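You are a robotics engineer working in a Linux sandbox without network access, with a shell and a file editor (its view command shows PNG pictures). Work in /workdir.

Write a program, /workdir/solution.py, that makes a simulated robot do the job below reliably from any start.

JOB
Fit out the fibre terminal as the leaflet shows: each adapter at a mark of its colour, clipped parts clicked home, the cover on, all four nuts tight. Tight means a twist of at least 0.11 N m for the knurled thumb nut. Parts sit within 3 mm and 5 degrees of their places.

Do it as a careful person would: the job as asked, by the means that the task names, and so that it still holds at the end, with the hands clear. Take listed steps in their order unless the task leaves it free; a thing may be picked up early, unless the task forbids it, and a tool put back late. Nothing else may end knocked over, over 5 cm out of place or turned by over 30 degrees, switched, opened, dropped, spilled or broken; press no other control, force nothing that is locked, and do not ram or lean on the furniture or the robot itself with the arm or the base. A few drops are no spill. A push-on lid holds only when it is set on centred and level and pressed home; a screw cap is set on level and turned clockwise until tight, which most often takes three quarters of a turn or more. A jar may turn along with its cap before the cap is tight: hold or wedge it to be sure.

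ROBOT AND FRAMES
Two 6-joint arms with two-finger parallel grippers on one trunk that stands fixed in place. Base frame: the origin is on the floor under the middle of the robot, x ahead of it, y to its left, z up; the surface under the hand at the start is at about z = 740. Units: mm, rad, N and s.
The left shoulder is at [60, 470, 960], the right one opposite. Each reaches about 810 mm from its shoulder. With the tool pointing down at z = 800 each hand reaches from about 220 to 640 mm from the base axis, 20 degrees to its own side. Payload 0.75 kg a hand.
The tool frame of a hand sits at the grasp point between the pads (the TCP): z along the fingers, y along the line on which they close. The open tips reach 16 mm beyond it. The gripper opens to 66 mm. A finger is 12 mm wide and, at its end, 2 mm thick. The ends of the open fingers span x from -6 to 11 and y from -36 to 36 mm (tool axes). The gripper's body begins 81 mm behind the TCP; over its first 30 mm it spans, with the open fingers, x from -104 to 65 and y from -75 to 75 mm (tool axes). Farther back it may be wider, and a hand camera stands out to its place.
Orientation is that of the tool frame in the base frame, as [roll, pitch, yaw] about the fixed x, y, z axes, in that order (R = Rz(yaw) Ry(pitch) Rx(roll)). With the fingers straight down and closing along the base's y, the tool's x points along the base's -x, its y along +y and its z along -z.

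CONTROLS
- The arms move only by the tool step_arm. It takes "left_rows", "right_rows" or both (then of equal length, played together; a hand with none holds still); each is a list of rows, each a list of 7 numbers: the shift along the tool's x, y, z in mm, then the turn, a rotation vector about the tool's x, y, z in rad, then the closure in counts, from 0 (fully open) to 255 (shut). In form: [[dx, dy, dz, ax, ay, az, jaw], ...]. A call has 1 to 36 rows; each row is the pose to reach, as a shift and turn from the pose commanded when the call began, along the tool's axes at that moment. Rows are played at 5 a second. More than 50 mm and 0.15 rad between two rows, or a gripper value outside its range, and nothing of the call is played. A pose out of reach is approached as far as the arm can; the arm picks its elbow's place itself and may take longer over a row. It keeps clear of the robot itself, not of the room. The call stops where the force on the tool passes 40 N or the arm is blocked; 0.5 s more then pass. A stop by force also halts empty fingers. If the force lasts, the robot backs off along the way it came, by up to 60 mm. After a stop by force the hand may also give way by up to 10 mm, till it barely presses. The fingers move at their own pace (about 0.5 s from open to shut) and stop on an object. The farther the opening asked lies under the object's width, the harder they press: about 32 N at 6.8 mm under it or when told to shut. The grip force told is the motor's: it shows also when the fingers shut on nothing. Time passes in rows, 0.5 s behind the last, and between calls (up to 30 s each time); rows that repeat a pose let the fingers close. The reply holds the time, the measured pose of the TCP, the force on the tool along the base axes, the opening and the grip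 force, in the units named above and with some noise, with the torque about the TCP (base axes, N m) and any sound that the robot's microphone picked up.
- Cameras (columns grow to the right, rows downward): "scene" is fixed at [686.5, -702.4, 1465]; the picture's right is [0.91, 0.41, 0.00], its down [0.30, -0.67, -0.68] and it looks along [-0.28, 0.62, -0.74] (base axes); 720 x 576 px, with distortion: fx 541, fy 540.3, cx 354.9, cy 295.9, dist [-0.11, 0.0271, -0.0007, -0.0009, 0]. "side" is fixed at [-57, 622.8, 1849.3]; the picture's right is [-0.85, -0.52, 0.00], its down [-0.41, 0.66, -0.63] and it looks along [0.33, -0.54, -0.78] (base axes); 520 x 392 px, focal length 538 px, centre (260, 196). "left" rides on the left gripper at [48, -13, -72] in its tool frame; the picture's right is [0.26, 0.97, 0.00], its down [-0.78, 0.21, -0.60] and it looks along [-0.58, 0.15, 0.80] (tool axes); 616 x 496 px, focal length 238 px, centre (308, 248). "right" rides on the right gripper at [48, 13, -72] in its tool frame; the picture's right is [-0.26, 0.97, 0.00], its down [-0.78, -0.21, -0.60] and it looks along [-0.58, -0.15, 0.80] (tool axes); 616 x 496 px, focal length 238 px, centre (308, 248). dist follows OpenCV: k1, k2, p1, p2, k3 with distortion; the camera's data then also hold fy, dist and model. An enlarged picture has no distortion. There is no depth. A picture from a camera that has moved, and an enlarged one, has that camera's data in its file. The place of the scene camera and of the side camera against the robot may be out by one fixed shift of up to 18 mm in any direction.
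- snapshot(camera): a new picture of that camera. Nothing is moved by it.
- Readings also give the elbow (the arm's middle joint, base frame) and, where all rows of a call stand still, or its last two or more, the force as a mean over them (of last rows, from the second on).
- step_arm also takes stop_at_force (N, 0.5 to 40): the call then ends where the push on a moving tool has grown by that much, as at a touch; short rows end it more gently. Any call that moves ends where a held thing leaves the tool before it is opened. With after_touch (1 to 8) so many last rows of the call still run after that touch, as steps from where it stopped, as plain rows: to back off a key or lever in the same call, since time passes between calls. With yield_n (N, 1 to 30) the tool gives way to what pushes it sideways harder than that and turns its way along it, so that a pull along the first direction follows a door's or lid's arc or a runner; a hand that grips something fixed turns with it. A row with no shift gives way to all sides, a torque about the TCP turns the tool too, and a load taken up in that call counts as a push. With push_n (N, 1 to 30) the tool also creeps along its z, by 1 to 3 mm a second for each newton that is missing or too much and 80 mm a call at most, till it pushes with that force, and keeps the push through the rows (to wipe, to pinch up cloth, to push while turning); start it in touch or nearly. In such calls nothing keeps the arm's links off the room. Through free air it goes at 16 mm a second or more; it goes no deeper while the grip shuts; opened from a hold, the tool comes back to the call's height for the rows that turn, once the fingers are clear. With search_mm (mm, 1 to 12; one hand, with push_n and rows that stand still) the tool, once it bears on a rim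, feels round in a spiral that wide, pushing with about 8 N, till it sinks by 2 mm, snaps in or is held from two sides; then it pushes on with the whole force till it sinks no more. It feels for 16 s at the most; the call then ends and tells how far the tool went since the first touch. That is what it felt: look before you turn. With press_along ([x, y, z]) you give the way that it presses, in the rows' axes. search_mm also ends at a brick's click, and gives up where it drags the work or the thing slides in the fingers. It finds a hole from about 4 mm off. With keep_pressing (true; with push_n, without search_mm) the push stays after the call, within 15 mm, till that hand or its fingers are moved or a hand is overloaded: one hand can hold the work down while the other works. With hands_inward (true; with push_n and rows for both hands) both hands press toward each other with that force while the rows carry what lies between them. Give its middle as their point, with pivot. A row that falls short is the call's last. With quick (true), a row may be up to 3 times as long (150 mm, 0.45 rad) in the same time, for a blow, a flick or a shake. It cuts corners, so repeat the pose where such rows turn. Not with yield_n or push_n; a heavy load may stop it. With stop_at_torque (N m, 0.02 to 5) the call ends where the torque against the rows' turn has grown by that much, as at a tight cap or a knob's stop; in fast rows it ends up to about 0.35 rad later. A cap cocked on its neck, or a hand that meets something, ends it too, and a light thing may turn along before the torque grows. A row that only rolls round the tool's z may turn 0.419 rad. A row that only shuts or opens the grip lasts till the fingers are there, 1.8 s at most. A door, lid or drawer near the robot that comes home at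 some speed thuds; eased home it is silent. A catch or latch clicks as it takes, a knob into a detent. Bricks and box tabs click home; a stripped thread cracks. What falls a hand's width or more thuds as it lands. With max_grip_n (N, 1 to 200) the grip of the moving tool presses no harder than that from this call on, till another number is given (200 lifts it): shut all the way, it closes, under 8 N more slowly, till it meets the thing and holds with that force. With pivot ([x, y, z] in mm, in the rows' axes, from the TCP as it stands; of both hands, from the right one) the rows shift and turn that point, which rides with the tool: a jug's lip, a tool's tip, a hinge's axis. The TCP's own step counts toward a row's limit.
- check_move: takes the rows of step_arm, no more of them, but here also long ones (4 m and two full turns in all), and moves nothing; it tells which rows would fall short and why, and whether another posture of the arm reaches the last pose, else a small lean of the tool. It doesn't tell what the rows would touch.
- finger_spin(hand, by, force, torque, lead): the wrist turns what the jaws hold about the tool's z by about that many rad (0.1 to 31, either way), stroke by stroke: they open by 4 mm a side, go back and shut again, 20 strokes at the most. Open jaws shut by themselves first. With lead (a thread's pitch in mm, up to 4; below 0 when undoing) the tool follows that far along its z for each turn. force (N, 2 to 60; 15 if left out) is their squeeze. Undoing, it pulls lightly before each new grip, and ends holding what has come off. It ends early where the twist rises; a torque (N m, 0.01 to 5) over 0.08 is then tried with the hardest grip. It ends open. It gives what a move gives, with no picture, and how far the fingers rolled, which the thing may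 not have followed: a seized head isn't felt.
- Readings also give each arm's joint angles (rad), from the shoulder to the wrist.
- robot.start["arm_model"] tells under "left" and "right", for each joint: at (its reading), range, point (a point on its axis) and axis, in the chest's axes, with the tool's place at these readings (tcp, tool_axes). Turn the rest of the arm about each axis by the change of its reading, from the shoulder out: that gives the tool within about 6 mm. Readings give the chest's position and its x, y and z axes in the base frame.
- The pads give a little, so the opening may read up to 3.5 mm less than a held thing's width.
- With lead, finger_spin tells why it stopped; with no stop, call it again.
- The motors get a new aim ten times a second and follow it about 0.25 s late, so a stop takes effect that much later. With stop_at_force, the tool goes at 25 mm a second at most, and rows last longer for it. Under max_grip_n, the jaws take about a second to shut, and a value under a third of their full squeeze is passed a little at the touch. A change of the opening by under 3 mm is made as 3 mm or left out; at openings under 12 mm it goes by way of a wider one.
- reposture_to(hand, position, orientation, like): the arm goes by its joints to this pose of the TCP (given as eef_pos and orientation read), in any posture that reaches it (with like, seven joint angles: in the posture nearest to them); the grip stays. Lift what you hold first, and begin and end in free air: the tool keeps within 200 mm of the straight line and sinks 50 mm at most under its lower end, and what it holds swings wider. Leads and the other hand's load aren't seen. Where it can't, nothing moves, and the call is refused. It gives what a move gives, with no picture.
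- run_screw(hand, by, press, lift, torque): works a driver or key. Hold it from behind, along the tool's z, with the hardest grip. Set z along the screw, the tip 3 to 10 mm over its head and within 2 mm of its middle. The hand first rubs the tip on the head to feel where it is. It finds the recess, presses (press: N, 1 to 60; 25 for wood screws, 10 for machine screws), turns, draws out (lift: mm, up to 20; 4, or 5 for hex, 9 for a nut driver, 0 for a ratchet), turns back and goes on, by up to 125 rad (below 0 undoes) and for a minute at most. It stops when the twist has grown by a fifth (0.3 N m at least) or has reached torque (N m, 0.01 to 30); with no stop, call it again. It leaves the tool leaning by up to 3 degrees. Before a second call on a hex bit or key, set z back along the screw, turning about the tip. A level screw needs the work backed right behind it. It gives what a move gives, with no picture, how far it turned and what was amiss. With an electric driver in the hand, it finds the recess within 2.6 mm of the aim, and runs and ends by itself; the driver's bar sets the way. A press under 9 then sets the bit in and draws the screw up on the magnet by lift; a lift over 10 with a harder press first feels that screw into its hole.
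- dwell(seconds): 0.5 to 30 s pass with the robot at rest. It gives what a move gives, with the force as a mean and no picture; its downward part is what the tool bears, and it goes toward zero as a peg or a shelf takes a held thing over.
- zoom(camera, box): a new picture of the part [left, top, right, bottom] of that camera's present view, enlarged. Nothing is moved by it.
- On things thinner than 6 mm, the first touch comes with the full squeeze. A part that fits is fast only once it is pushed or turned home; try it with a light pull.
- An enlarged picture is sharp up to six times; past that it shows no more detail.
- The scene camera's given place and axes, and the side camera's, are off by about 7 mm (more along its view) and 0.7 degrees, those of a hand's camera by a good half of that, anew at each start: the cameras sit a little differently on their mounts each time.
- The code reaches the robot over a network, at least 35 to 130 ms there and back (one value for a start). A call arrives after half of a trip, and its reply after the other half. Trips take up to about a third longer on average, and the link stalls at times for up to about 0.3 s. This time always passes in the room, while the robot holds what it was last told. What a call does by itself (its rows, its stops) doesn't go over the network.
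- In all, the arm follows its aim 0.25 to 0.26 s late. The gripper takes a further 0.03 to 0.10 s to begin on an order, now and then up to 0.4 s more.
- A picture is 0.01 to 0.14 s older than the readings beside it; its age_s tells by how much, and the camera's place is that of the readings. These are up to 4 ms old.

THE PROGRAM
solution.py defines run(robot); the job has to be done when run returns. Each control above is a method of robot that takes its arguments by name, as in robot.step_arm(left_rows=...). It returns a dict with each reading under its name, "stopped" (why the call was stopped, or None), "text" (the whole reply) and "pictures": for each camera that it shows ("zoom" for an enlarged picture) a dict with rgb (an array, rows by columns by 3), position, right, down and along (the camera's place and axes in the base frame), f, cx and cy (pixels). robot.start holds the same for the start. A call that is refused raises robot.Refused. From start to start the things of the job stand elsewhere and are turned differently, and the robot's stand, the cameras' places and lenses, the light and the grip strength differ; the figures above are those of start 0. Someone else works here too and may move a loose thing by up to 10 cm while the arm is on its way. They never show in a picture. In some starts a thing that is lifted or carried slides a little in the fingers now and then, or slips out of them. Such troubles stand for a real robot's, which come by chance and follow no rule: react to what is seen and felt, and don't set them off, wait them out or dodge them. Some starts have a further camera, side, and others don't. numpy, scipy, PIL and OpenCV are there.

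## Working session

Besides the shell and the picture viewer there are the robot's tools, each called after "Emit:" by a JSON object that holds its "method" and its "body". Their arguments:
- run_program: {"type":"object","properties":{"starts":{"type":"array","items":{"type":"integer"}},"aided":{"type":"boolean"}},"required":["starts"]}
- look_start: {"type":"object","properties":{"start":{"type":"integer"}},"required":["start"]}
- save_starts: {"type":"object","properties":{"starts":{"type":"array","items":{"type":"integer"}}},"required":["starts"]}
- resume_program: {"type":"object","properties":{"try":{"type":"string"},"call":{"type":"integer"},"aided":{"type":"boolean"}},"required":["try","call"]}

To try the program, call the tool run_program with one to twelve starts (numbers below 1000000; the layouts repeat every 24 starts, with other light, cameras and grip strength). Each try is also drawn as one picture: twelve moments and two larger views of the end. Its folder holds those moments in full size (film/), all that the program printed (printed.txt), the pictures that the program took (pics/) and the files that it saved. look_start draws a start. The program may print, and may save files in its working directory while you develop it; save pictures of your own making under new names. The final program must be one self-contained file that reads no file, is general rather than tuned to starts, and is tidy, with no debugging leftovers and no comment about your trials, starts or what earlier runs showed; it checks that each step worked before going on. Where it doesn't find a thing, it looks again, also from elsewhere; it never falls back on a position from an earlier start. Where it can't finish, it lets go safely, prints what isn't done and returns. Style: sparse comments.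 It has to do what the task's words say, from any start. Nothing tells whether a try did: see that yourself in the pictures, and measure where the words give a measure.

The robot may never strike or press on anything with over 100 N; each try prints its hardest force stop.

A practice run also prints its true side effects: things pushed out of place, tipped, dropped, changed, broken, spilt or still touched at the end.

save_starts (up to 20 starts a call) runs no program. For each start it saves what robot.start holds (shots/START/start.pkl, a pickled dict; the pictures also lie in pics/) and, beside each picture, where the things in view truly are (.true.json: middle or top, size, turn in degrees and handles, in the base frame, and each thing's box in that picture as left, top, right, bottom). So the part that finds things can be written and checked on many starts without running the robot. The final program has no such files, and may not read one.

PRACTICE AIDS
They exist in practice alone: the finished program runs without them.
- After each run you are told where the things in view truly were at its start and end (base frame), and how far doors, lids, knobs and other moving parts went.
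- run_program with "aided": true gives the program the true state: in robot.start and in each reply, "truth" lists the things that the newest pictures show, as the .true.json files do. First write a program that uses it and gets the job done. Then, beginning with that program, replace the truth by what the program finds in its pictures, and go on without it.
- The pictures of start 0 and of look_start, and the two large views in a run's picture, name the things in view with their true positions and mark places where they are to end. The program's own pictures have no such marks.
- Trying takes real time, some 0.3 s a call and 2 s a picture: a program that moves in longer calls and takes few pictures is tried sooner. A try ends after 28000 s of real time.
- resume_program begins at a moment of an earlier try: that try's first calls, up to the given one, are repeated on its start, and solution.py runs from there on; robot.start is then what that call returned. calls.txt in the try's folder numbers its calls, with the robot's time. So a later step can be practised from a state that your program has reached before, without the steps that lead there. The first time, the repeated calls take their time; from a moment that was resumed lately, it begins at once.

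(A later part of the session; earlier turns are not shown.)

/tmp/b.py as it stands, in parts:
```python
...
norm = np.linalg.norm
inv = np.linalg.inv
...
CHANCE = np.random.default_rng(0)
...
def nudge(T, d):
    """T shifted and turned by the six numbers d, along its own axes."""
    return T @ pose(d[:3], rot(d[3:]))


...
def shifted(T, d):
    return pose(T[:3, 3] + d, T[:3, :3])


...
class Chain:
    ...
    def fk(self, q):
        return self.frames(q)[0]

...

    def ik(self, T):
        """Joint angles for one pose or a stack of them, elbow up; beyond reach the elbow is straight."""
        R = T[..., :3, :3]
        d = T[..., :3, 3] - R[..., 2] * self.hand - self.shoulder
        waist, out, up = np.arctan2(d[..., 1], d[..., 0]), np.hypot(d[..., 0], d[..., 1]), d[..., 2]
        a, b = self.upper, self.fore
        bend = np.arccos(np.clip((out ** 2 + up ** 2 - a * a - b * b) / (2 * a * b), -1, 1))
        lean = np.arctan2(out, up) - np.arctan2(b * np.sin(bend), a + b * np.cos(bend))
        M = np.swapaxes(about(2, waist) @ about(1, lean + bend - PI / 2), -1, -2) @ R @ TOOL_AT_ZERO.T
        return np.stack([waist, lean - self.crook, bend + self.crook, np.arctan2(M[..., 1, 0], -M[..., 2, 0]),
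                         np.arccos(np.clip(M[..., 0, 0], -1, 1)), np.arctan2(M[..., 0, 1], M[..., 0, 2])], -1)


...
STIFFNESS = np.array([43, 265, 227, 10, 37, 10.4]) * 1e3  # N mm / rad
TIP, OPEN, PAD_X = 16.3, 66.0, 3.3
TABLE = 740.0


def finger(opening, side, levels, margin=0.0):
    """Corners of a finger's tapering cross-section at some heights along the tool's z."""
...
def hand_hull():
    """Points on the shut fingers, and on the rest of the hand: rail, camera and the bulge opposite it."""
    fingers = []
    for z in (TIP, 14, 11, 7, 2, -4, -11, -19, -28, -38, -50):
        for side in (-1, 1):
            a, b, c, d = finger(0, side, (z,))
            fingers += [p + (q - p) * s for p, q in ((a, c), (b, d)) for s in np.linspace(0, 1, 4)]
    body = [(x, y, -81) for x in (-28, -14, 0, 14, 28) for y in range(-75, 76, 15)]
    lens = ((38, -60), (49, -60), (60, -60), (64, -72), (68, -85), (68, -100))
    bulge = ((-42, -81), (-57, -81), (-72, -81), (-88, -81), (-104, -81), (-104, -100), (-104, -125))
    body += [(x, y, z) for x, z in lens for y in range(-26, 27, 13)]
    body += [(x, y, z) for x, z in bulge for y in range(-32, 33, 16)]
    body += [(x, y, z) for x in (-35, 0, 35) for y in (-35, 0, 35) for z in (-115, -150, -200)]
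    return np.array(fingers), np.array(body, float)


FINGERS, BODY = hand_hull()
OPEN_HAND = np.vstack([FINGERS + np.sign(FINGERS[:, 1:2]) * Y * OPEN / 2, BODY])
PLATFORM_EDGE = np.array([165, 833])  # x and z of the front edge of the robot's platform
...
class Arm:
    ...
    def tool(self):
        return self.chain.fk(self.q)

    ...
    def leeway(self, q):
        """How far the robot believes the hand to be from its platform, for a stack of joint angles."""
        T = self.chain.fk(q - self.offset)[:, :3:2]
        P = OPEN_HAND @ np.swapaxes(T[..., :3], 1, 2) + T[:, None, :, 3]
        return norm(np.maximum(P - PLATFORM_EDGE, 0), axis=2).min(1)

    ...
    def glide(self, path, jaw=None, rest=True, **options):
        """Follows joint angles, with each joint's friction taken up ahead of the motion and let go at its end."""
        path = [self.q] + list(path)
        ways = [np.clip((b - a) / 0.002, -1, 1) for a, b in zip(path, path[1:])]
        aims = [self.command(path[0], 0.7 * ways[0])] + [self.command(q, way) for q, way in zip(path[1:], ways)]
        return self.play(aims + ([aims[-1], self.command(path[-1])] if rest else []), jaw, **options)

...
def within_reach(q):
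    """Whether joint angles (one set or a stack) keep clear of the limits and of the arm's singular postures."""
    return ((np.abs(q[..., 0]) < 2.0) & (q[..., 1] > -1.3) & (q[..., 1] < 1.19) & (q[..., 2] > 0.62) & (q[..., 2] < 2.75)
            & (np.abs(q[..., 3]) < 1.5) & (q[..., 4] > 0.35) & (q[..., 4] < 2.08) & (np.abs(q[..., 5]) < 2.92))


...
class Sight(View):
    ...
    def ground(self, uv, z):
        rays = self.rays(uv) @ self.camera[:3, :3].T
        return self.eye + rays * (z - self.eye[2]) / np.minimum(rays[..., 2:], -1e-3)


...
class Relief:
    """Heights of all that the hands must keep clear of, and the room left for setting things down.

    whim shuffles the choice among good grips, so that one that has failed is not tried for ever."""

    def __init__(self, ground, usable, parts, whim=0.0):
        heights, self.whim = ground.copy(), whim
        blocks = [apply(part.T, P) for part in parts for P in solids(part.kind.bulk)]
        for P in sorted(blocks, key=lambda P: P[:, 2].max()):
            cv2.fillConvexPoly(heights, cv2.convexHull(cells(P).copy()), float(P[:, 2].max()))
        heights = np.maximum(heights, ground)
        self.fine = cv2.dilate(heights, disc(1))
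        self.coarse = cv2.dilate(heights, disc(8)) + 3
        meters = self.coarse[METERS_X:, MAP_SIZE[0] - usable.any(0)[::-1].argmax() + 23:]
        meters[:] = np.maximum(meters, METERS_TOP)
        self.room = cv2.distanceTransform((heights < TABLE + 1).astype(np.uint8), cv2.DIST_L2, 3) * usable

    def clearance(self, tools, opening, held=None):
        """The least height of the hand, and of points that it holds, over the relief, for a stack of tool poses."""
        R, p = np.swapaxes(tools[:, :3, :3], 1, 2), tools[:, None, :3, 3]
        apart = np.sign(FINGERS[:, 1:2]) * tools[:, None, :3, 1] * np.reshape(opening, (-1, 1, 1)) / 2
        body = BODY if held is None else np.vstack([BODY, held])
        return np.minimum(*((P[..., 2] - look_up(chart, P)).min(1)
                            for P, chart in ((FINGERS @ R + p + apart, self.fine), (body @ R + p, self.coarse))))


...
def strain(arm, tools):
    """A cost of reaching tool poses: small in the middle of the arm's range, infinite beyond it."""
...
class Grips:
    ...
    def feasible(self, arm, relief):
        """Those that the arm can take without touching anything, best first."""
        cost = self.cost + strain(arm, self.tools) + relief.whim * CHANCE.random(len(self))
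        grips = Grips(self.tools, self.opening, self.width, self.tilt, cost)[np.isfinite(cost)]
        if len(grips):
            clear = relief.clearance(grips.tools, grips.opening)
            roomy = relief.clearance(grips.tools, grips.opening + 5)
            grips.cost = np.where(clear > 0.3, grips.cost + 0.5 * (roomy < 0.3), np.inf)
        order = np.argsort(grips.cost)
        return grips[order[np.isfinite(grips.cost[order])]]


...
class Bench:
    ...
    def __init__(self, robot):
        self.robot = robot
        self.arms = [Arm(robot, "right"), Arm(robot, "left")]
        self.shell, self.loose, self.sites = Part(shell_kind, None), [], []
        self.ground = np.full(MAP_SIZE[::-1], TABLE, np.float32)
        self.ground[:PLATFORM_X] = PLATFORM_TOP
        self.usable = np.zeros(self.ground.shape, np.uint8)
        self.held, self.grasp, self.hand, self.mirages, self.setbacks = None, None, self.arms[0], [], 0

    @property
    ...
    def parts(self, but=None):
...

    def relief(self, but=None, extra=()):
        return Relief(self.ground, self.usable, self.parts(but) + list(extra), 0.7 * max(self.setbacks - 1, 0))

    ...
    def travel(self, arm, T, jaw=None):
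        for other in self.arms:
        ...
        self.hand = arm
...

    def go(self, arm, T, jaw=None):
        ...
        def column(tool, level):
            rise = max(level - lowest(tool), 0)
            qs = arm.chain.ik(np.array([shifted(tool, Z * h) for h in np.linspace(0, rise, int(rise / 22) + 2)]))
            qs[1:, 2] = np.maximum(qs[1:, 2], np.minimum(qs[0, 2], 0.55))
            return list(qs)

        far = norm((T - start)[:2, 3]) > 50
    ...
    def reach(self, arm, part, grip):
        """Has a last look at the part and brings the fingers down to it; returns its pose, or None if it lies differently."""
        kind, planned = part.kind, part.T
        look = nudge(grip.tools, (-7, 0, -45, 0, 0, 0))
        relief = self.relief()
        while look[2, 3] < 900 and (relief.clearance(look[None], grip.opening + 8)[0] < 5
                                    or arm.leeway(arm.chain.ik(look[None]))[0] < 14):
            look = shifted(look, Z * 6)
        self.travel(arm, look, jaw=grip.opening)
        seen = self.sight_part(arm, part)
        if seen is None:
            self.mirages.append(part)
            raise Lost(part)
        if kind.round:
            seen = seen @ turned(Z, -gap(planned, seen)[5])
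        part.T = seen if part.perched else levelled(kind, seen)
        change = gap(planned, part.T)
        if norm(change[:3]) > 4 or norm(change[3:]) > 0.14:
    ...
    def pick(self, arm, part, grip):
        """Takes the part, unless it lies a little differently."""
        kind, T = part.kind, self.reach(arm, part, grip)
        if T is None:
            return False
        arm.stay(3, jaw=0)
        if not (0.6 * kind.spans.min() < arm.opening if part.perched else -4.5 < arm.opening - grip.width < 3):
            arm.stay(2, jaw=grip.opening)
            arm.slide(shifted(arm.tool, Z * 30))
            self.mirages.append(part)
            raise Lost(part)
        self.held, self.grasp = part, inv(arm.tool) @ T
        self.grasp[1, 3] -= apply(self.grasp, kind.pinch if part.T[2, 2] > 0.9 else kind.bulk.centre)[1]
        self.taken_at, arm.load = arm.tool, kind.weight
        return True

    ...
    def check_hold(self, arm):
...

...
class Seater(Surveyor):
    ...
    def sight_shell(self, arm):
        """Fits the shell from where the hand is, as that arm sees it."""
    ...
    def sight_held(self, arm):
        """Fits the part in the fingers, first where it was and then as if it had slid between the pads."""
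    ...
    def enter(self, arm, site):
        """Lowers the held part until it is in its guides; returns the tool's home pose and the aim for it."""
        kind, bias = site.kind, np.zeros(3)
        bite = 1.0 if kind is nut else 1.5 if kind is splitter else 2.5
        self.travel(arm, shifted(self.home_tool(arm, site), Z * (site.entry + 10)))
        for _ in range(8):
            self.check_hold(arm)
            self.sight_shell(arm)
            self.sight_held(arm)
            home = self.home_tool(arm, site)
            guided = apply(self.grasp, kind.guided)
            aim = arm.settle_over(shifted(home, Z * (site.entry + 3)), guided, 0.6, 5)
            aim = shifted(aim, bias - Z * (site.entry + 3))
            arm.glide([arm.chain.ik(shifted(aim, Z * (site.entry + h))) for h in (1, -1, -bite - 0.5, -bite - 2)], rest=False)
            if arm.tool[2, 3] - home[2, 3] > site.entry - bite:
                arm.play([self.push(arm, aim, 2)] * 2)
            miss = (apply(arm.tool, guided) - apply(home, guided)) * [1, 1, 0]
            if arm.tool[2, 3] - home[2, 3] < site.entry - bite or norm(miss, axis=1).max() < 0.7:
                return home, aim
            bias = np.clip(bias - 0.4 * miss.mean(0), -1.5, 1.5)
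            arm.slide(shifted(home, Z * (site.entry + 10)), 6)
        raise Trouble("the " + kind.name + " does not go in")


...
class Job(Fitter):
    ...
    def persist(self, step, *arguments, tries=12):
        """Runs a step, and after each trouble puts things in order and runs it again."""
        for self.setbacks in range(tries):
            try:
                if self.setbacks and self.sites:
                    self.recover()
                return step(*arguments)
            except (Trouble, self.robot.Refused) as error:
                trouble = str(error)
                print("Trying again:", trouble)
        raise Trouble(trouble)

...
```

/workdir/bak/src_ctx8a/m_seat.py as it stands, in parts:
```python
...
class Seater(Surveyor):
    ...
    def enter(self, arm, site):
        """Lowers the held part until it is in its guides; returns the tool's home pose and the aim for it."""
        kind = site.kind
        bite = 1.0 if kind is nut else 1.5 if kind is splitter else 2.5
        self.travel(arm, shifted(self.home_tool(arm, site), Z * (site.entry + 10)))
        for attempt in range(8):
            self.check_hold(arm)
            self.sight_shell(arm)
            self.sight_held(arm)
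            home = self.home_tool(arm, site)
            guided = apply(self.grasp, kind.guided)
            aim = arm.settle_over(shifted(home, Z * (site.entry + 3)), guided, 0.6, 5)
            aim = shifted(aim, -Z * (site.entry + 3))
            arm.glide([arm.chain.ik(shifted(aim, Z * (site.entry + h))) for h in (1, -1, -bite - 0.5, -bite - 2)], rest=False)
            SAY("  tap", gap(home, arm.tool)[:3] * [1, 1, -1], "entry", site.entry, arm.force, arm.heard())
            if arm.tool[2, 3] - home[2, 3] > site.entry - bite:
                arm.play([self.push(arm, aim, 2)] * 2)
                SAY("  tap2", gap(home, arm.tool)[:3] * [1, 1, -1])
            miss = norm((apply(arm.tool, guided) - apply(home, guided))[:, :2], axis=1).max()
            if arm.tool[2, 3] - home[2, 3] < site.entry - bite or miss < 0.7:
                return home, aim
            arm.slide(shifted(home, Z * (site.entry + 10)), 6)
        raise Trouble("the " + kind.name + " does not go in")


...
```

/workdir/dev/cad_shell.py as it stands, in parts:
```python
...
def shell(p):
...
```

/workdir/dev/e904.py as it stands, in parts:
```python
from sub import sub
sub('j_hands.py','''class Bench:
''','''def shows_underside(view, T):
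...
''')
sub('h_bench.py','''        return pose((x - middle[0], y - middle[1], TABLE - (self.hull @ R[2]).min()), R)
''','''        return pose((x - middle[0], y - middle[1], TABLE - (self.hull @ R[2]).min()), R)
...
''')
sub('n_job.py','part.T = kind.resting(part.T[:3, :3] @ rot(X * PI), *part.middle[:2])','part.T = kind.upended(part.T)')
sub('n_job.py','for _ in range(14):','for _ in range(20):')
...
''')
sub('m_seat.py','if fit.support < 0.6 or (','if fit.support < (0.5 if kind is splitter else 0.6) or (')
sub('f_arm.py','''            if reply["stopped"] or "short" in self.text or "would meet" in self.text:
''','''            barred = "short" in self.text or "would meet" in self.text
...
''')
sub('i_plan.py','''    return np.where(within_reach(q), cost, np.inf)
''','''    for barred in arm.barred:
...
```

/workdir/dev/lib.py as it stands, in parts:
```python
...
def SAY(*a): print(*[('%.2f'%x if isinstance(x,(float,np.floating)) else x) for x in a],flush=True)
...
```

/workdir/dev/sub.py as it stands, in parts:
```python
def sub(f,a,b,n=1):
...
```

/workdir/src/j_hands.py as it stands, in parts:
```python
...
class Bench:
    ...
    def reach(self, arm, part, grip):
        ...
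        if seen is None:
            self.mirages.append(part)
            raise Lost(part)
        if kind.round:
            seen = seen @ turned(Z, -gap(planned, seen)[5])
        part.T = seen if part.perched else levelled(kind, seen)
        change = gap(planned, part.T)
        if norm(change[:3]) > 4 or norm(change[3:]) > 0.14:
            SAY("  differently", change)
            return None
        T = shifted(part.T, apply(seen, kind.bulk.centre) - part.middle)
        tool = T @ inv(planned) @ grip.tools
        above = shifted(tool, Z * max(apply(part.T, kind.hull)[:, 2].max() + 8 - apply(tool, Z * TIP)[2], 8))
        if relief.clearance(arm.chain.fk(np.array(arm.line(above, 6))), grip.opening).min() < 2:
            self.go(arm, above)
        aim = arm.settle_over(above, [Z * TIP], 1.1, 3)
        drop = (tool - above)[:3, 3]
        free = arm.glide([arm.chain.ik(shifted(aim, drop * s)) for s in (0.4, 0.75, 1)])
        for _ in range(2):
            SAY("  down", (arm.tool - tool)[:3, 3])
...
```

View /tmp/m.jpg

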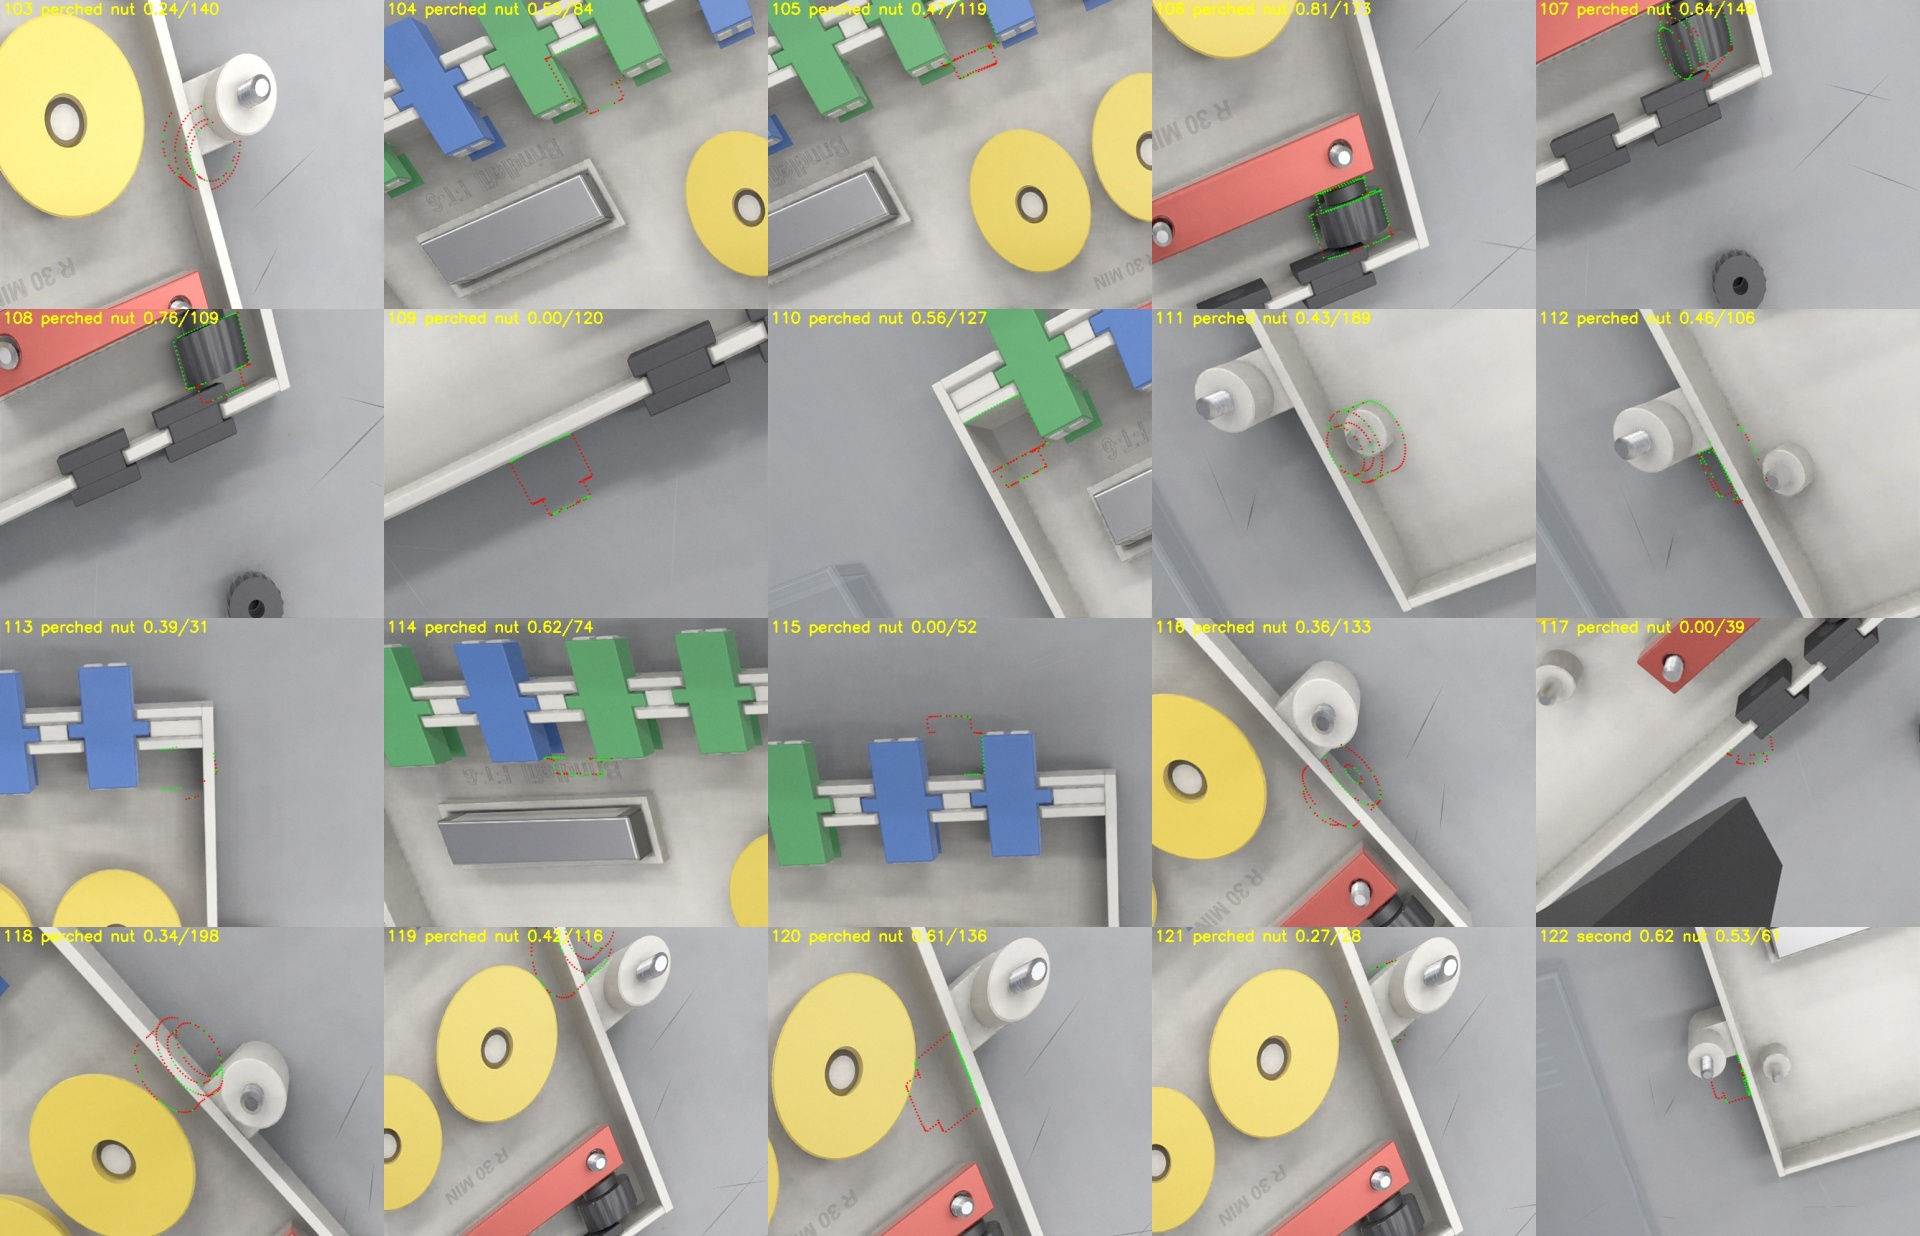

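```bash
cd /workdir/dev; cat > e60.py <<'E'
from sub import sub
# dense finger hull
sub('f_arm.py','''    for z in (TIP, 14, 11, 7, 2, -4, -11, -19, -28, -38, -50):
        for side in (-1, 1):
            a, b, c, d = finger(0, side, (z,))
            fingers += [p + (q - p) * s for p, q in ((a, c), (b, d)) for s in np.linspace(0, 1, 4)]
''','''    for z, side in product((TIP, 14, 11, 7) + tuple(range(2, -55, -5)), (-1, 1)):
        ring = finger(0, side, (z,))[[0, 1, 3, 2]]
        for p, q in zip(ring, np.roll(ring, -1, 0)):
            fingers += list(np.linspace(p, q, int(norm(q - p) / 5.5) + 1, endpoint=False))
''')
sub('f_arm.py','''OPEN_HAND = np.vstack([FINGERS + np.sign(FINGERS[:, 1:2]) * Y * OPEN / 2, BODY])''',
 '''OPEN_HAND = np.vstack([(FINGERS + np.sign(FINGERS[:, 1:2]) * Y * OPEN / 2)[::2], BODY])''')
# fold
sub('e_chain.py','''    def ik(self, T):
        """Joint angles for one pose or a stack of them, elbow up; beyond reach the elbow is straight."""''',
'''    def ik(self, T, fold=0.0):
        """Joint angles for one pose or a stack of them, elbow up; the arm falls short rather than fold less than that."""''')
sub('e_chain.py','''        bend = np.arccos(np.clip((out ** 2 + up ** 2 - a * a - b * b) / (2 * a * b), -1, 1))
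''','''        bend = np.maximum(np.arccos(np.clip((out ** 2 + up ** 2 - a * a - b * b) / (2 * a * b), -1, 1)), fold - self.crook)
''')
sub('f_arm.py','''TIP, OPEN, PAD_X = 16.3, 66.0, 3.3
''','''TIP, OPEN, PAD_X = 16.3, 66.0, 3.3
FOLD = 0.62  # with a straighter elbow, the joints' friction reads as a collision
''')
sub('f_arm.py','''(q[..., 2] > 0.62)''','''(q[..., 2] > FOLD)''')
sub('j_hands.py','''            qs = arm.chain.ik(np.array([shifted(tool, Z * h) for h in np.linspace(0, rise, int(rise / 22) + 2)]))
            qs[1:, 2] = np.maximum(qs[1:, 2], np.minimum(qs[0, 2], 0.55))
            return list(qs)
''','''            tools = np.array([shifted(tool, Z * h) for h in np.linspace(0, rise, int(rise / 22) + 2)])
            return list(arm.chain.ik(tools, min(arm.chain.ik(tool)[2], FOLD)))
''')
sub('j_hands.py','''        look = nudge(grip.tools, (-7, 0, -45, 0, 0, 0))
        relief = self.relief()
        while look[2, 3] < 900 and (relief.clearance(look[None], grip.opening + 8)[0] < 5
                                    or arm.leeway(arm.chain.ik(look[None]))[0] < 14):
            look = shifted(look, Z * 6)
        self.travel(arm, look, jaw=grip.opening)
''','''        relief, back = self.relief(), nudge(grip.tools, (-7, 0, -45, 0, 0, 0))
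        qs = arm.chain.ik(np.array([shifted(back, Z * h) for h in range(0, 110, 6)]), FOLD)
        clear = (relief.clearance(arm.chain.fk(qs), grip.opening + 8) > 5) & (arm.leeway(qs) > 14)
        self.snags.append(grip.tools)
        self.travel(arm, arm.chain.fk(qs[np.r_[clear[:-1], True].argmax()]), jaw=grip.opening)
''')
sub('j_hands.py','''            SAY("  differently", change)
            return None
''','''            SAY("  differently", change)
            self.snags.pop()
            return None
''')
sub('j_hands.py','''        self.held, self.grasp = part, inv(arm.tool) @ T
''','''        self.snags.pop()
        self.held, self.grasp = part, inv(arm.tool) @ T
''')
sub('j_hands.py','''        self.held, self.grasp, self.hand, self.mirages, self.setbacks = None, None, self.arms[0], [], 0
''','''        self.held, self.grasp, self.hand = None, None, self.arms[0]
        self.setbacks, self.mirages, self.snags = 0, [], []  # in this step; finds and grips that came to nothing
''')
sub('j_hands.py','''self.parts(but) + list(extra), 0.7 * max(self.setbacks - 1, 0))''','''self.parts(but) + list(extra), 0.7 * max(self.setbacks - 1, 0), self.snags)''')
sub('h_bench.py','''    whim shuffles the choice among good grips, so that one that has failed is not tried for ever."""

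    def __init__(self, ground, usable, parts, whim=0.0):
        heights, self.whim = ground.copy(), whim
''','''    whim shuffles the choice among good grips, and those like the snags, which have failed, are shunned."""

    def __init__(self, ground, usable, parts, whim=0.0, snags=()):
        heights, self.whim, self.snags = ground.copy(), whim, snags
''')
sub('i_plan.py','''        cost = self.cost + strain(arm, self.tools) + relief.whim * CHANCE.random(len(self))
''','''        failures = sum((norm(self.tools[:, :3, 3] - T[:3, 3], axis=1) < 9)
                       & (norm(self.tools[:, :3, :3] - T[:3, :3], axis=(1, 2)) < 0.3) for T in relief.snags)
        cost = self.cost + strain(arm, self.tools) + relief.whim * CHANCE.random(len(self))
        cost += np.where(failures < 2, 1.5 * failures, np.inf)
''')
sub('n_job.py','''        for self.setbacks in range(tries):
''','''        self.snags = []
        for self.setbacks in range(tries):
''')
# stuck part lifting the shell
sub('m_seat.py','''        for _ in range(8):
            self.check_hold(arm)
            self.sight_shell(arm)
            self.sight_held(arm)
''','''        for attempt in range(8):
            self.check_hold(arm)
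            W = self.W
            self.sight_shell(arm)
            if attempt and ((self.W - W) @ site.at)[2, 3] > 2.5:  # the part has stuck in its guides and lifts the shell
                SAY("  stuck")
                self.shell.T = W
                arm.glide([arm.chain.ik(shifted(aim, Z * (site.entry + h))) for h in (7, 4, 1, -1, -3)], rest=False)
                return home, aim
            self.sight_held(arm)
''')
sub('m_seat.py','''            if arm.tool[2, 3] - home[2, 3] < site.entry - bite or norm(miss, axis=1).max() < 0.7:
''','''            depth, aside = home[2, 3] + site.entry - arm.tool[2, 3], norm(miss, axis=1).max()
            if depth > bite or aside < (1.1 if kind is nut and depth > 0 else 0.7):
''')
E
python3 e60.py; python3 build.py /tmp/b.py; cat t43.py | head -30; python3 -c "
from lib import *
print(len(FINGERS),len(BODY))"; cat ../runs/042_start38/pics/$(ls ../runs/042_start38/pics | grep json | sed -n 150p)
```

```text
2416 lines; longest 131
unused run
from t41 import *
from t30 import getpic
def asview(d):
    v=Sight.__new__(Sight); View.__init__(v,dict(rgb=cv2.imdecode(d['png'],1),f=d['f'],cx=d['c'][0]+.5,cy=d['c'][1]+.5))
    v.blind=np.unpackbits(d['blind'])[:v.blind.size].reshape(v.blind.shape)>0
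    v.tool,v.camera,v.opening=d['tool'],d['camera'],d['opening']; v.eye=v.camera[:3,3]
    return v
def grooves(view,T):
    up=(apply(inv(T),view.eye)[2]>7.5)
    x,y=np.meshgrid(np.linspace(-4.5,4.5,19),np.arange(-50,51)/10)
    uv=view.pixels(apply(T,np.stack([x,y,0*x+15*up],-1)))
    light=np.median(view.sample(uv).mean(2),1)[:,None].astype(np.float32)
    dips=cv2.morphologyEx(light,cv2.MORPH_BLACKHAT,np.ones((23,1)))
    e=unit(apply(inv(T),view.eye)-[0,0,15*up])
    return dips[12:-12].sum()/10,abs(e[2]),view.shows(uv).mean(),up,view.f/norm(view.eye-T[:3,3])
if __name__=='__main__':
  for run,ok,h,s in labelled('grommet'):
    print(run,ok,np.array(grooves(asview(s),s['world'])),np.array(grooves(asview(h),h['world']))[:3],'%.2f'%s['support'])
  ims=[]
  for d in sorted(glob.glob('/workdir/runs/035*/')):
    for f in sorted(glob.glob(d+'dbg/*.pkl')):
        p=pickle.load(open(f,'rb'))
        if p['tag']=='sight grommet' and abs(p['world'][2,2])<0.5:
            g=grooves(asview(p),p['world']); c=crop(p,grommet,15,170).copy(); cv2.putText(c,'%.2f %.2f %d'%(g[0],g[1],g[3]),(2,14),0,0.5,(0,0,255),2); ims.append(c)
  ims+=[ims[0]*0]*(-len(ims)%8)
  cv2.imwrite('/tmp/m.png',np.vstack([np.hstack(ims[k:k+8]) for k in range(0,len(ims),8)]))
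532 147
{"position": [419.7, -221.4, 1110.0], "right": [0.4639, 0.8859, -0.0056], "down": [0.7026, -0.3641, 0.6114], "along": [0.5395, -0.2876, -0.7913], "f": 546.3, "cx": 317.2, "cy": 569.5, "age_s": 0.041}
```

```bash
cd /workdir; ls; ls src dev bak runs | head -200; wc -l src/*; cat solution.py
```

```text
bak
dev
pics
runs
shots
solution.py
src
start0
bak:
src_c4a
src_ctx10a
src_ctx11a
src_ctx12a
src_ctx5a
src_ctx6a
src_ctx7a
src_ctx8a

dev:
__pycache__
ba.py
ba_shell.py
ba_shell2.py
build.py
cad_shell.py
cal10.pkl
cal10b.pkl
calib0.py
dbg
e60.py
e901.py
e902.py
e903.py
e904.py
jid.py
jid2.py
kin0.py
lib.py
ls.py
maps.py
mont.py
plat.py
shell_ba.pkl
shell_ba2.pkl
show.sh
st.py
sub.py
t1.py
t10.py
t11.py
t12.py
t13.py
t14.py
t15.py
t16.py
t17.py
t18.py
t19.py
t2.py
t20.py
t21.py
t22.py
t23.py
t24.py
t25.py
t26.py
t27.py
t28.py
t3.py
t30.py
t31.py
t32.py
t33.py
t34.py
t35.py
t36.py
t4.py
t40.py
t41.py
t42.py
t43.py
t44.py
t45.py
t46.py
t47.py
t48.py
t49.py
t5.py
t50.py
t51.py
t52.py
t53.py
t54.py
t55.py
t56.py
t57.py
t58.py
t59.py
t6.py
t60.py
t61.py
t7.py
t8.py
t9.py
tr.sh
truth.py
x10.py
x11.py
x12.py
x2.py
x3.py
x4.py
x5.py
x6.py
x7.py
x8.py
x9.py
x_base.py

runs:
002_start0
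003_start11
004_start3
005_start3
006_start3
007_start3
008_start3
008_start5
008_start8
009_start3
010_start3
010_start4
010_start7
011_start3
012_start3
013_start3
014_start3
015_start3
016_start3
017_start1
017_start6
018_start1
018_start6
019_start1
019_start11
019_start6
019_start9
020_start3
020_start8
021_start3
022_start3
023_start3
024_start3
025_start3
026_start3
027_start3
028_start3
029_start3
030_start1
030_start3
030_start4
031_start3
031_start5
032_start1
032_start10
032_start12
032_start2
032_start3
033_start12
034_start12
035_start13
035_start14
035_start15
035_start16
035_start5
035_start6
036_start14
037_start14
038_start17
038_start18
038_start19
038_start24
038_start25
038_start37
039_start0
040_start0
040_start12
040_start13
040_start15
040_start26
040_start27
040_start28
040_start31
040_start32
040_start43
041_start13
042_start29
042_start30
042_start33
042_start34
042_start35
042_start36
042_start38
042_start39
042_start40
042_start41
042_start42
042_start49
    81 src/a_geom.py
   113 src/b_shape.py
    64 src/c_models.py
   194 src/d_fit.py
    67 src/e_chain.py
   203 src/f_arm.py
   153 src/g_eye.py
   132 src/h_bench.py
   305 src/i_plan.py
   208 src/j_hands.py
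   164 src/k_spot.py
   280 src/l_survey.py
   254 src/m_seat.py
   239 src/n_job.py
  2457 total
import sys; sys.path.insert(0,'/workdir/dev')
from x8 import *
def run(robot):
  try:
    b=load('/workdir/runs/042_start36/s10.pkl',Job,robot)
    for a in b.arms: a.aim_known=False
    arm=b.arms[0]; b.park(b.arms[1]); b.park(arm)
    for q1 in (0.85,):
      for q2 in (1.0,0.8,0.62,0.55,0.5,0.44,0.38,0.44,0.5,0.55,0.62,0.8):
        for q0 in (0.17,0.4):
            q=np.array([q0,q1-(q2-0.44)/2,q2,0.36,1.84,0.77]); a=arm.q; n=int(np.abs(q-a).max()/0.1)+1
            ok=arm.glide([a+(q-a)*(k+1)/n for k in range(n)],rest=False)
            SAY(q2,ok,arm.q,arm.tool[:3,3],arm.force,norm(arm.force))
    p=[p for p in b.loose if p.kind is grommet][0]
    takers=fitters(b.arms,b.sites[10],b.W)
    r=b.planner(p).route(p.T,takers,2); p.T=levelled(grommet,r[0].T)
    g=b.planner(p).route(p.T,takers,1)[0].grip
    look = nudge(g.tools, (-7, 0, -45, 0, 0, 0))
    b.park(arm)
    play=arm.play
    def spy(aims,jaw=None,**o):
        for x in aims: 
            q=x+arm.offset-arm.droop(); T=arm.chain.fk(q); SAY('   ',q,T[:3,3],b.relief().clearance(T[None],30))
        return play(aims,jaw,**o)
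    arm.play=spy
    try: b.travel(arm,look,jaw=30)
    except Trouble as e: SAY(e)
    SAY(arm.q,arm.tool[:3,3],arm.force,arm.text)
    robot.snapshot(camera='scene')
  except Exception: traceback.print_exc(file=sys.stdout)
  print('\n'*1500)
```

```bash
cd /workdir; cat src/a_geom.py src/b_shape.py src/c_models.py | cut -c1-220
```

```text
"""Fits out the fibre terminal in the leaflet's order, guided by edge models of its parts in the hand cameras."""
from itertools import product

import cv2
import numpy as np
from scipy.spatial.transform import Rotation

cv2.setNumThreads(1)

PI = np.pi
X, Y, Z = np.eye(3)
norm = np.linalg.norm
inv = np.linalg.inv
rad = np.radians
CHANCE = np.random.default_rng(0)


def rot(v):
    return cv2.Rodrigues(np.asarray(v, float))[0]


def rotvec(R):
    return Rotation.from_matrix(R).as_rotvec()


def pose(p=(0, 0, 0), R=None):
    T = np.eye(4)
    T[:3, 3] = p
    if R is not None:
        T[:3, :3] = R
    return T


def poses(p, R):
    T = np.zeros(np.broadcast_shapes(p.shape[:-1], R.shape[:-2]) + (4, 4))
    T[..., :3, :3], T[..., :3, 3], T[..., 3, 3] = R, p, 1
    return T


def flat(x, y, z=0.0, yaw=0.0):
    return pose((x, y, z), rot(Z * yaw))


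def turned(axis, angle):
    return pose(R=rot(np.asarray(axis) * angle))


def apply(T, P):
    return np.asarray(P, float) @ T[:3, :3].T + T[:3, 3]


def nudge(T, d):
    """T shifted and turned by the six numbers d, along its own axes."""
    return T @ pose(d[:3], rot(d[3:]))


def gap(A, B):
    """The six numbers that nudge A into B."""
    D = inv(A) @ B
    return np.r_[D[:3, 3], rotvec(D[:3, :3])]


def shifted(T, d):
    return pose(T[:3, 3] + d, T[:3, :3])


def wrap(a, period=2 * PI):
    return (a + period / 2) % period - period / 2


def heading(v):
    return np.arctan2(v[1], v[0])


def unit(v):
    v = np.asarray(v, float)
    return v / np.maximum(norm(v, axis=-1, keepdims=True), 1e-9)


def angle_between(a, b):
    return float(np.arccos(np.clip(unit(a) @ unit(b), -1, 1)))


# ---------------------------------------------------------------- shapes

WHITE, MAT, BLUE, GREEN, YELLOW, RED, ORANGE, BLACK, SLATE, STEEL, HOLE, GLASS, FINGER, MARK, UNKNOWN = range(15)
ALBEDO = np.array([(205, 200, 185), (125, 125, 125), (55, 90, 165), (55, 130, 65), (215, 180, 45), (165, 50, 45),
                   (215, 110, 50), (42, 42, 44), (68, 68, 70), (140, 140, 140), (16, 16, 16), (125, 135, 138),
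                   (25, 25, 25), (60, 110, 115), (150, 150, 145)], np.float32)
HUES = (BLUE, GREEN, YELLOW, RED, ORANGE)
VIVID, VAGUE = np.isin(np.arange(15), HUES), np.isin(np.arange(15), (STEEL, GLASS))


class Shape:
    """Boxes (x0, x1, y0, y1, z0, z1, material) and upright cylinders (x, y, radius, z0, z1, material)."""

    def __init__(self, boxes=(), cyls=()):
        b = np.array(boxes, float).reshape(-1, 7)
        self.lo, self.hi = np.minimum(b[:, 0:6:2], b[:, 1:6:2]), np.maximum(b[:, 0:6:2], b[:, 1:6:2])
        self.cyl = np.array(cyls, float).reshape(-1, 6)
        self.material = np.r_[b[:, 6], self.cyl[:, 5]].astype(int)
        c = self.cyl
        lo = np.vstack([self.lo, np.c_[c[:, :2] - c[:, 2:3], c[:, 3]]]).min(0)
        hi = np.vstack([self.hi, np.c_[c[:, :2] + c[:, 2:3], c[:, 4]]]).max(0)
        self.centre, self.size = (lo + hi) / 2, hi - lo
        self.corners = np.array([[x, y, z] for x in (lo[0], hi[0]) for y in (lo[1], hi[1]) for z in (lo[2], hi[2])])

    def cast(self, eye, rays):
        """Where rays from the eye first hit: ray parameter, surface normal and material."""
        n = len(rays)
        rows = np.arange(n)
        rays = np.where(np.abs(rays) < 1e-7, 1e-7, rays)
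        best, normal, material = np.full(n, np.inf), np.zeros((n, 3)), np.full(n, UNKNOWN)
        if len(self.lo):
            near, far = [], []
            for k in range(3):
                a, b = (self.lo[:, k] - eye[k]) / rays[:, k:k + 1], (self.hi[:, k] - eye[k]) / rays[:, k:k + 1]
                near.append(np.minimum(a, b))
                far.append(np.maximum(a, b))
            t = np.maximum(np.maximum(near[0], near[1]), near[2])
            t[(t > np.minimum(np.minimum(far[0], far[1]), far[2])) | (t < 0)] = np.inf
            i = t.argmin(1)
            best, material = t[rows, i], self.material[i]
            axis = np.argmax([m[rows, i] for m in near], 0)
            normal[rows, axis] = -np.sign(rays[rows, axis])
        if len(self.cyl):
            c = self.cyl
            o = eye[:2] - c[:, :2]
            a = (rays[:, :2] ** 2).sum(1)[:, None]
            b = rays[:, :2] @ o.T
            disc = b * b - a * ((o * o).sum(1) - c[:, 2] ** 2)
            root = np.sqrt(np.maximum(disc, 0))
            z0, z1 = (c[:, 3] - eye[2]) / rays[:, 2:], (c[:, 4] - eye[2]) / rays[:, 2:]
            side, cap = (-b - root) / a, np.minimum(z0, z1)
            t = np.maximum(side, cap)
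            t[(disc < 0) | (t > np.minimum((-b + root) / a, np.maximum(z0, z1))) | (t < 0)] = np.inf
            i = t.argmin(1)
            hit = t[rows, i] < best
            i, r = i[hit], rows[hit]
            best[hit], material[hit] = t[r, i], self.material[len(self.lo) + i]
            radial = np.c_[(o[i] + rays[hit, :2] * best[hit, None]) / c[i, 2:3], np.zeros(len(i))]
            normal[hit] = np.where((cap[r, i] > side[r, i])[:, None], -np.sign(rays[hit, 2:]) * Z, radial)
        return best, normal, np.where(np.isfinite(best), material, UNKNOWN)

    def outline(self, eye, spacing):
        """Points on the edges that face the eye, their tangents, and the solid that each lies on."""
        points, tangents, owner = [], [], []

        def along(length):
            count = int(round(length / spacing))
            return (np.arange(count) + 0.5) / max(count, 1)

        for i, (lo, hi) in enumerate(zip(self.lo, self.hi)):
            for k in range(3):
                s = along(hi[k] - lo[k]) if hi[k] - lo[k] > 0.9 else ()
                a, b = (k + 1) % 3, (k + 2) % 3
                for pa, seen_a in ((lo[a], eye[a] < lo[a]), (hi[a], eye[a] > hi[a])):
                    for pb, seen_b in ((lo[b], eye[b] < lo[b]), (hi[b], eye[b] > hi[b])):
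                        decal = (hi[a] - lo[a] < 0.1 and not seen_a) or (hi[b] - lo[b] < 0.1 and not seen_b)
                        if len(s) and (seen_a or seen_b) and not decal:
                            p = np.empty((len(s), 3))
                            p[:, k], p[:, a], p[:, b] = lo[k] + s * (hi[k] - lo[k]), pa, pb
                            points.append(p)
                            tangents.append(np.tile(np.eye(3)[k], (len(s), 1)))
                            owner += [i] * len(s)
        for i, (x, y, r, z0, z1, _) in enumerate(self.cyl, len(self.lo)):
            a = along(2 * PI * r) * 2 * PI
            for z in (z0, z1) if z1 - z0 > 0.1 else (z1 if eye[2] > z1 else z0,):
                points.append(np.c_[x + r * np.cos(a), y + r * np.sin(a), np.full(len(a), z)])
                tangents.append(np.c_[-np.sin(a), np.cos(a), np.zeros(len(a))])
                owner += [i] * len(a)
            away = np.hypot(eye[0] - x, eye[1] - y)
            s = along(z1 - z0)
            for side in (-1, 1) if away > 1.5 * r and z1 - z0 > 0.9 else ():
                a = np.arctan2(eye[1] - y, eye[0] - x) + side * np.arccos(r / away)
                points.append(np.c_[np.full(len(s), x + r * np.cos(a)), np.full(len(s), y + r * np.sin(a)),
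                                    z0 + s * (z1 - z0)])
                tangents.append(np.tile(Z, (len(s), 1)))
                owner += [i] * len(s)
        return np.vstack(points), np.vstack(tangents), np.array(owner, int)


def cast_all(things, eye, rays):
    best, normal, material = np.full(len(rays), np.inf), np.zeros((len(rays), 3)), np.full(len(rays), UNKNOWN)
    dirs = unit(rays)
    for shape, T in things:
        to = apply(T, shape.centre) - eye
        near = np.flatnonzero(to @ to - (dirs @ to) ** 2 < shape.size @ shape.size / 4 + 1)
        if len(near):
            t, n, m = shape.cast(apply(inv(T), eye), rays[near] @ T[:3, :3])
            hit = t < best[near]
            i = near[hit]
            best[i], normal[i], material[i] = t[hit], n[hit] @ T[:3, :3].T, m[hit]
    return best, normal, material


# ---------------------------------------------------------------- the terminal's parts, origins in the middle of their feet

SLOTS = [29 * (k - 2.5) for k in range(6)]
NOTCHES, POSTS, PINS = (-72, -42), (-70, -26), (1, 87)
CLAMP_STUDS, COVER_STUDS = (-83, -31), (-111, 111)
MARK_Y = -53.5


def both(rows, axis=0):
    """Boxes together with their mirror images."""
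    return rows + [r[:2 * axis] + (-r[2 * axis], -r[2 * axis + 1]) + r[2 * axis + 2:] for r in rows]


def painted(rows, material):
    return [r + (material,) for r in rows]


def shell_shape():
    boxes = both([(97, 100, -68, 68, 0, 22), (100, 111, -7.5, 7.5, 0, 20)])
    boxes += [(-100, 100, -68, 68, 0, 4), (-100, 100, 65, 68, 0, 7.1), (-100, 100, -68, -59, 0, 11.3),
              (-100, -79.85, 65, 68, 0, 22), (-64.15, -49.85, 65, 68, 0, 22), (-34.15, 100, 65, 68, 0, 22),
              (-91, -23, 31, 45, 0, 12), (14.8, 77.2, -38.2, -36.15, 0, 9.8), (14.8, 77.2, -21.85, -19.8, 0, 9.8),
              (14.8, 16.85, -38.2, -19.8, 0, 9.8), (75.15, 77.2, -38.2, -19.8, 0, 9.8)]
    for a, b in zip([None] + SLOTS, SLOTS + [None]):
        for half, y0, y1, top in ((6.85, -68, -65.85, 22), (6.85, -61.15, -59, 22), (10.75, -65.85, -61.15, 19)):
            boxes.append((-100 if a is None else a + half, 100 if b is None else b - half, y0, y1, 0, top))
    marks = [(x - 6, x + 6, MARK_Y - 4, MARK_Y + 4, 4, 4.05, MARK) for x in SLOTS]
    white = ([(x, 0, 7.5, 0, 35) for x in COVER_STUDS] + [(x, -10, 5, 0, 15.5) for x in POSTS]
             + [(x, -10, 3.35, 18.25, 18.3) for x in POSTS] + [(x, 20, 6, 0, 15.65) for x in PINS]
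             + [(x, 20, 2.45, 15.65, 25.65) for x in PINS])
    steel = [(x, 0, 2.5, 35, 47.3) for x in COVER_STUDS] + [(x, 38, 2.5, 12, 25.9) for x in CLAMP_STUDS]
    return Shape(painted(boxes, WHITE) + marks, painted(white, WHITE) + painted(steel, STEEL))


def adapter_shape(colour, rounding):
    """Rounded edges make it look thinner than it is."""
    ports = both(both([(0.75, 5.45, 12.5, 13.65, 2.45, 7.6, WHITE)]), 1)
    return Shape([(-x, x, -y, y, rounding, 10 - rounding, colour) for x, y in ((6.4, 13.4), (10.4, 1.45))] + ports)


def deck_shape():
    frame = both([(2.85, 35.15, 12.15, 14.15, 0, 8.4), (5.7, 32.3, 11.3, 12.2, 0, 3.9)], 1)
    frame += [(x, x + 2, -14.15, 14.15, 0, 8.4) for x in (2.85, 33.15)]
    boxes = [(-49.9, 49.9, -26.9, 26.9, 0, 3.6)] + both([(-49.9, 49.9, 24, 26.9, 0, 10.45)], 1) + both(frame)
    return Shape(painted(boxes, SLATE), [(x, 0, 2.85, 3.6, 3.65, STEEL) for x in (-43, 43)])


def cover_shape(handle_colour):
    handle = [(-32, 32, -8, 8, 18, 31.6), (-30.5, 30.5, -6.5, 6.5, 33.3, 33.35)]
    return Shape(painted(handle, handle_colour) + both([(99.1, 120, -9, 9, 12.7, 18, WHITE)]),
                 [(x, 0, 3.1, 18, 18.05, HOLE) for x in COVER_STUDS])


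HERE = np.eye(4)
SHELL, DECK, COVER, SHADED_COVER = shell_shape(), deck_shape(), cover_shape(WHITE), cover_shape(STEEL)
SPOOL = Shape(cyls=[(0, 0, 19.4, 14.4, 16.8, YELLOW), (0, 0, 15.65, 0, 14.4, YELLOW), (0, 0, 5.2, 16.8, 16.85, HOLE)])
NUT = Shape(cyls=[(0, 0, 9.13, 3.8, 13.7, BLACK), (0, 0, 6.2, 0, 3.8, BLACK), (0, 0, 2.8, 13.7, 13.75, HOLE)])
CLAMP = Shape([(-33.8, 33.8, -6.85, 6.85, 0, 7.6, RED)], [(x, 0, 3.05, 7.6, 7.65, HOLE) for x in (-26, 26)])
GROMMET = Shape(painted(both([(-10.45, 10.45, 2.5, 5.45, 0, 15)], 1) + [(-7.3, 7.3, -2.5, 2.5, 1.2, 15)], BLACK))
HOLDER = Shape(painted([(-13, 13, -11, 11, 0, 10.6)]
                       + [(-13, 13, y - 0.8, y + 0.8, 10.6, 14.7) for y in np.arange(-3, 4) * 3.4], ORANGE))
SPLITTER = Shape([(-27.3, 27.3, -5.35, 5.35, 0.3, 14.4, STEEL)] + both([(24, 28, -6, 6, 1, 13.6, SLATE)]))
```

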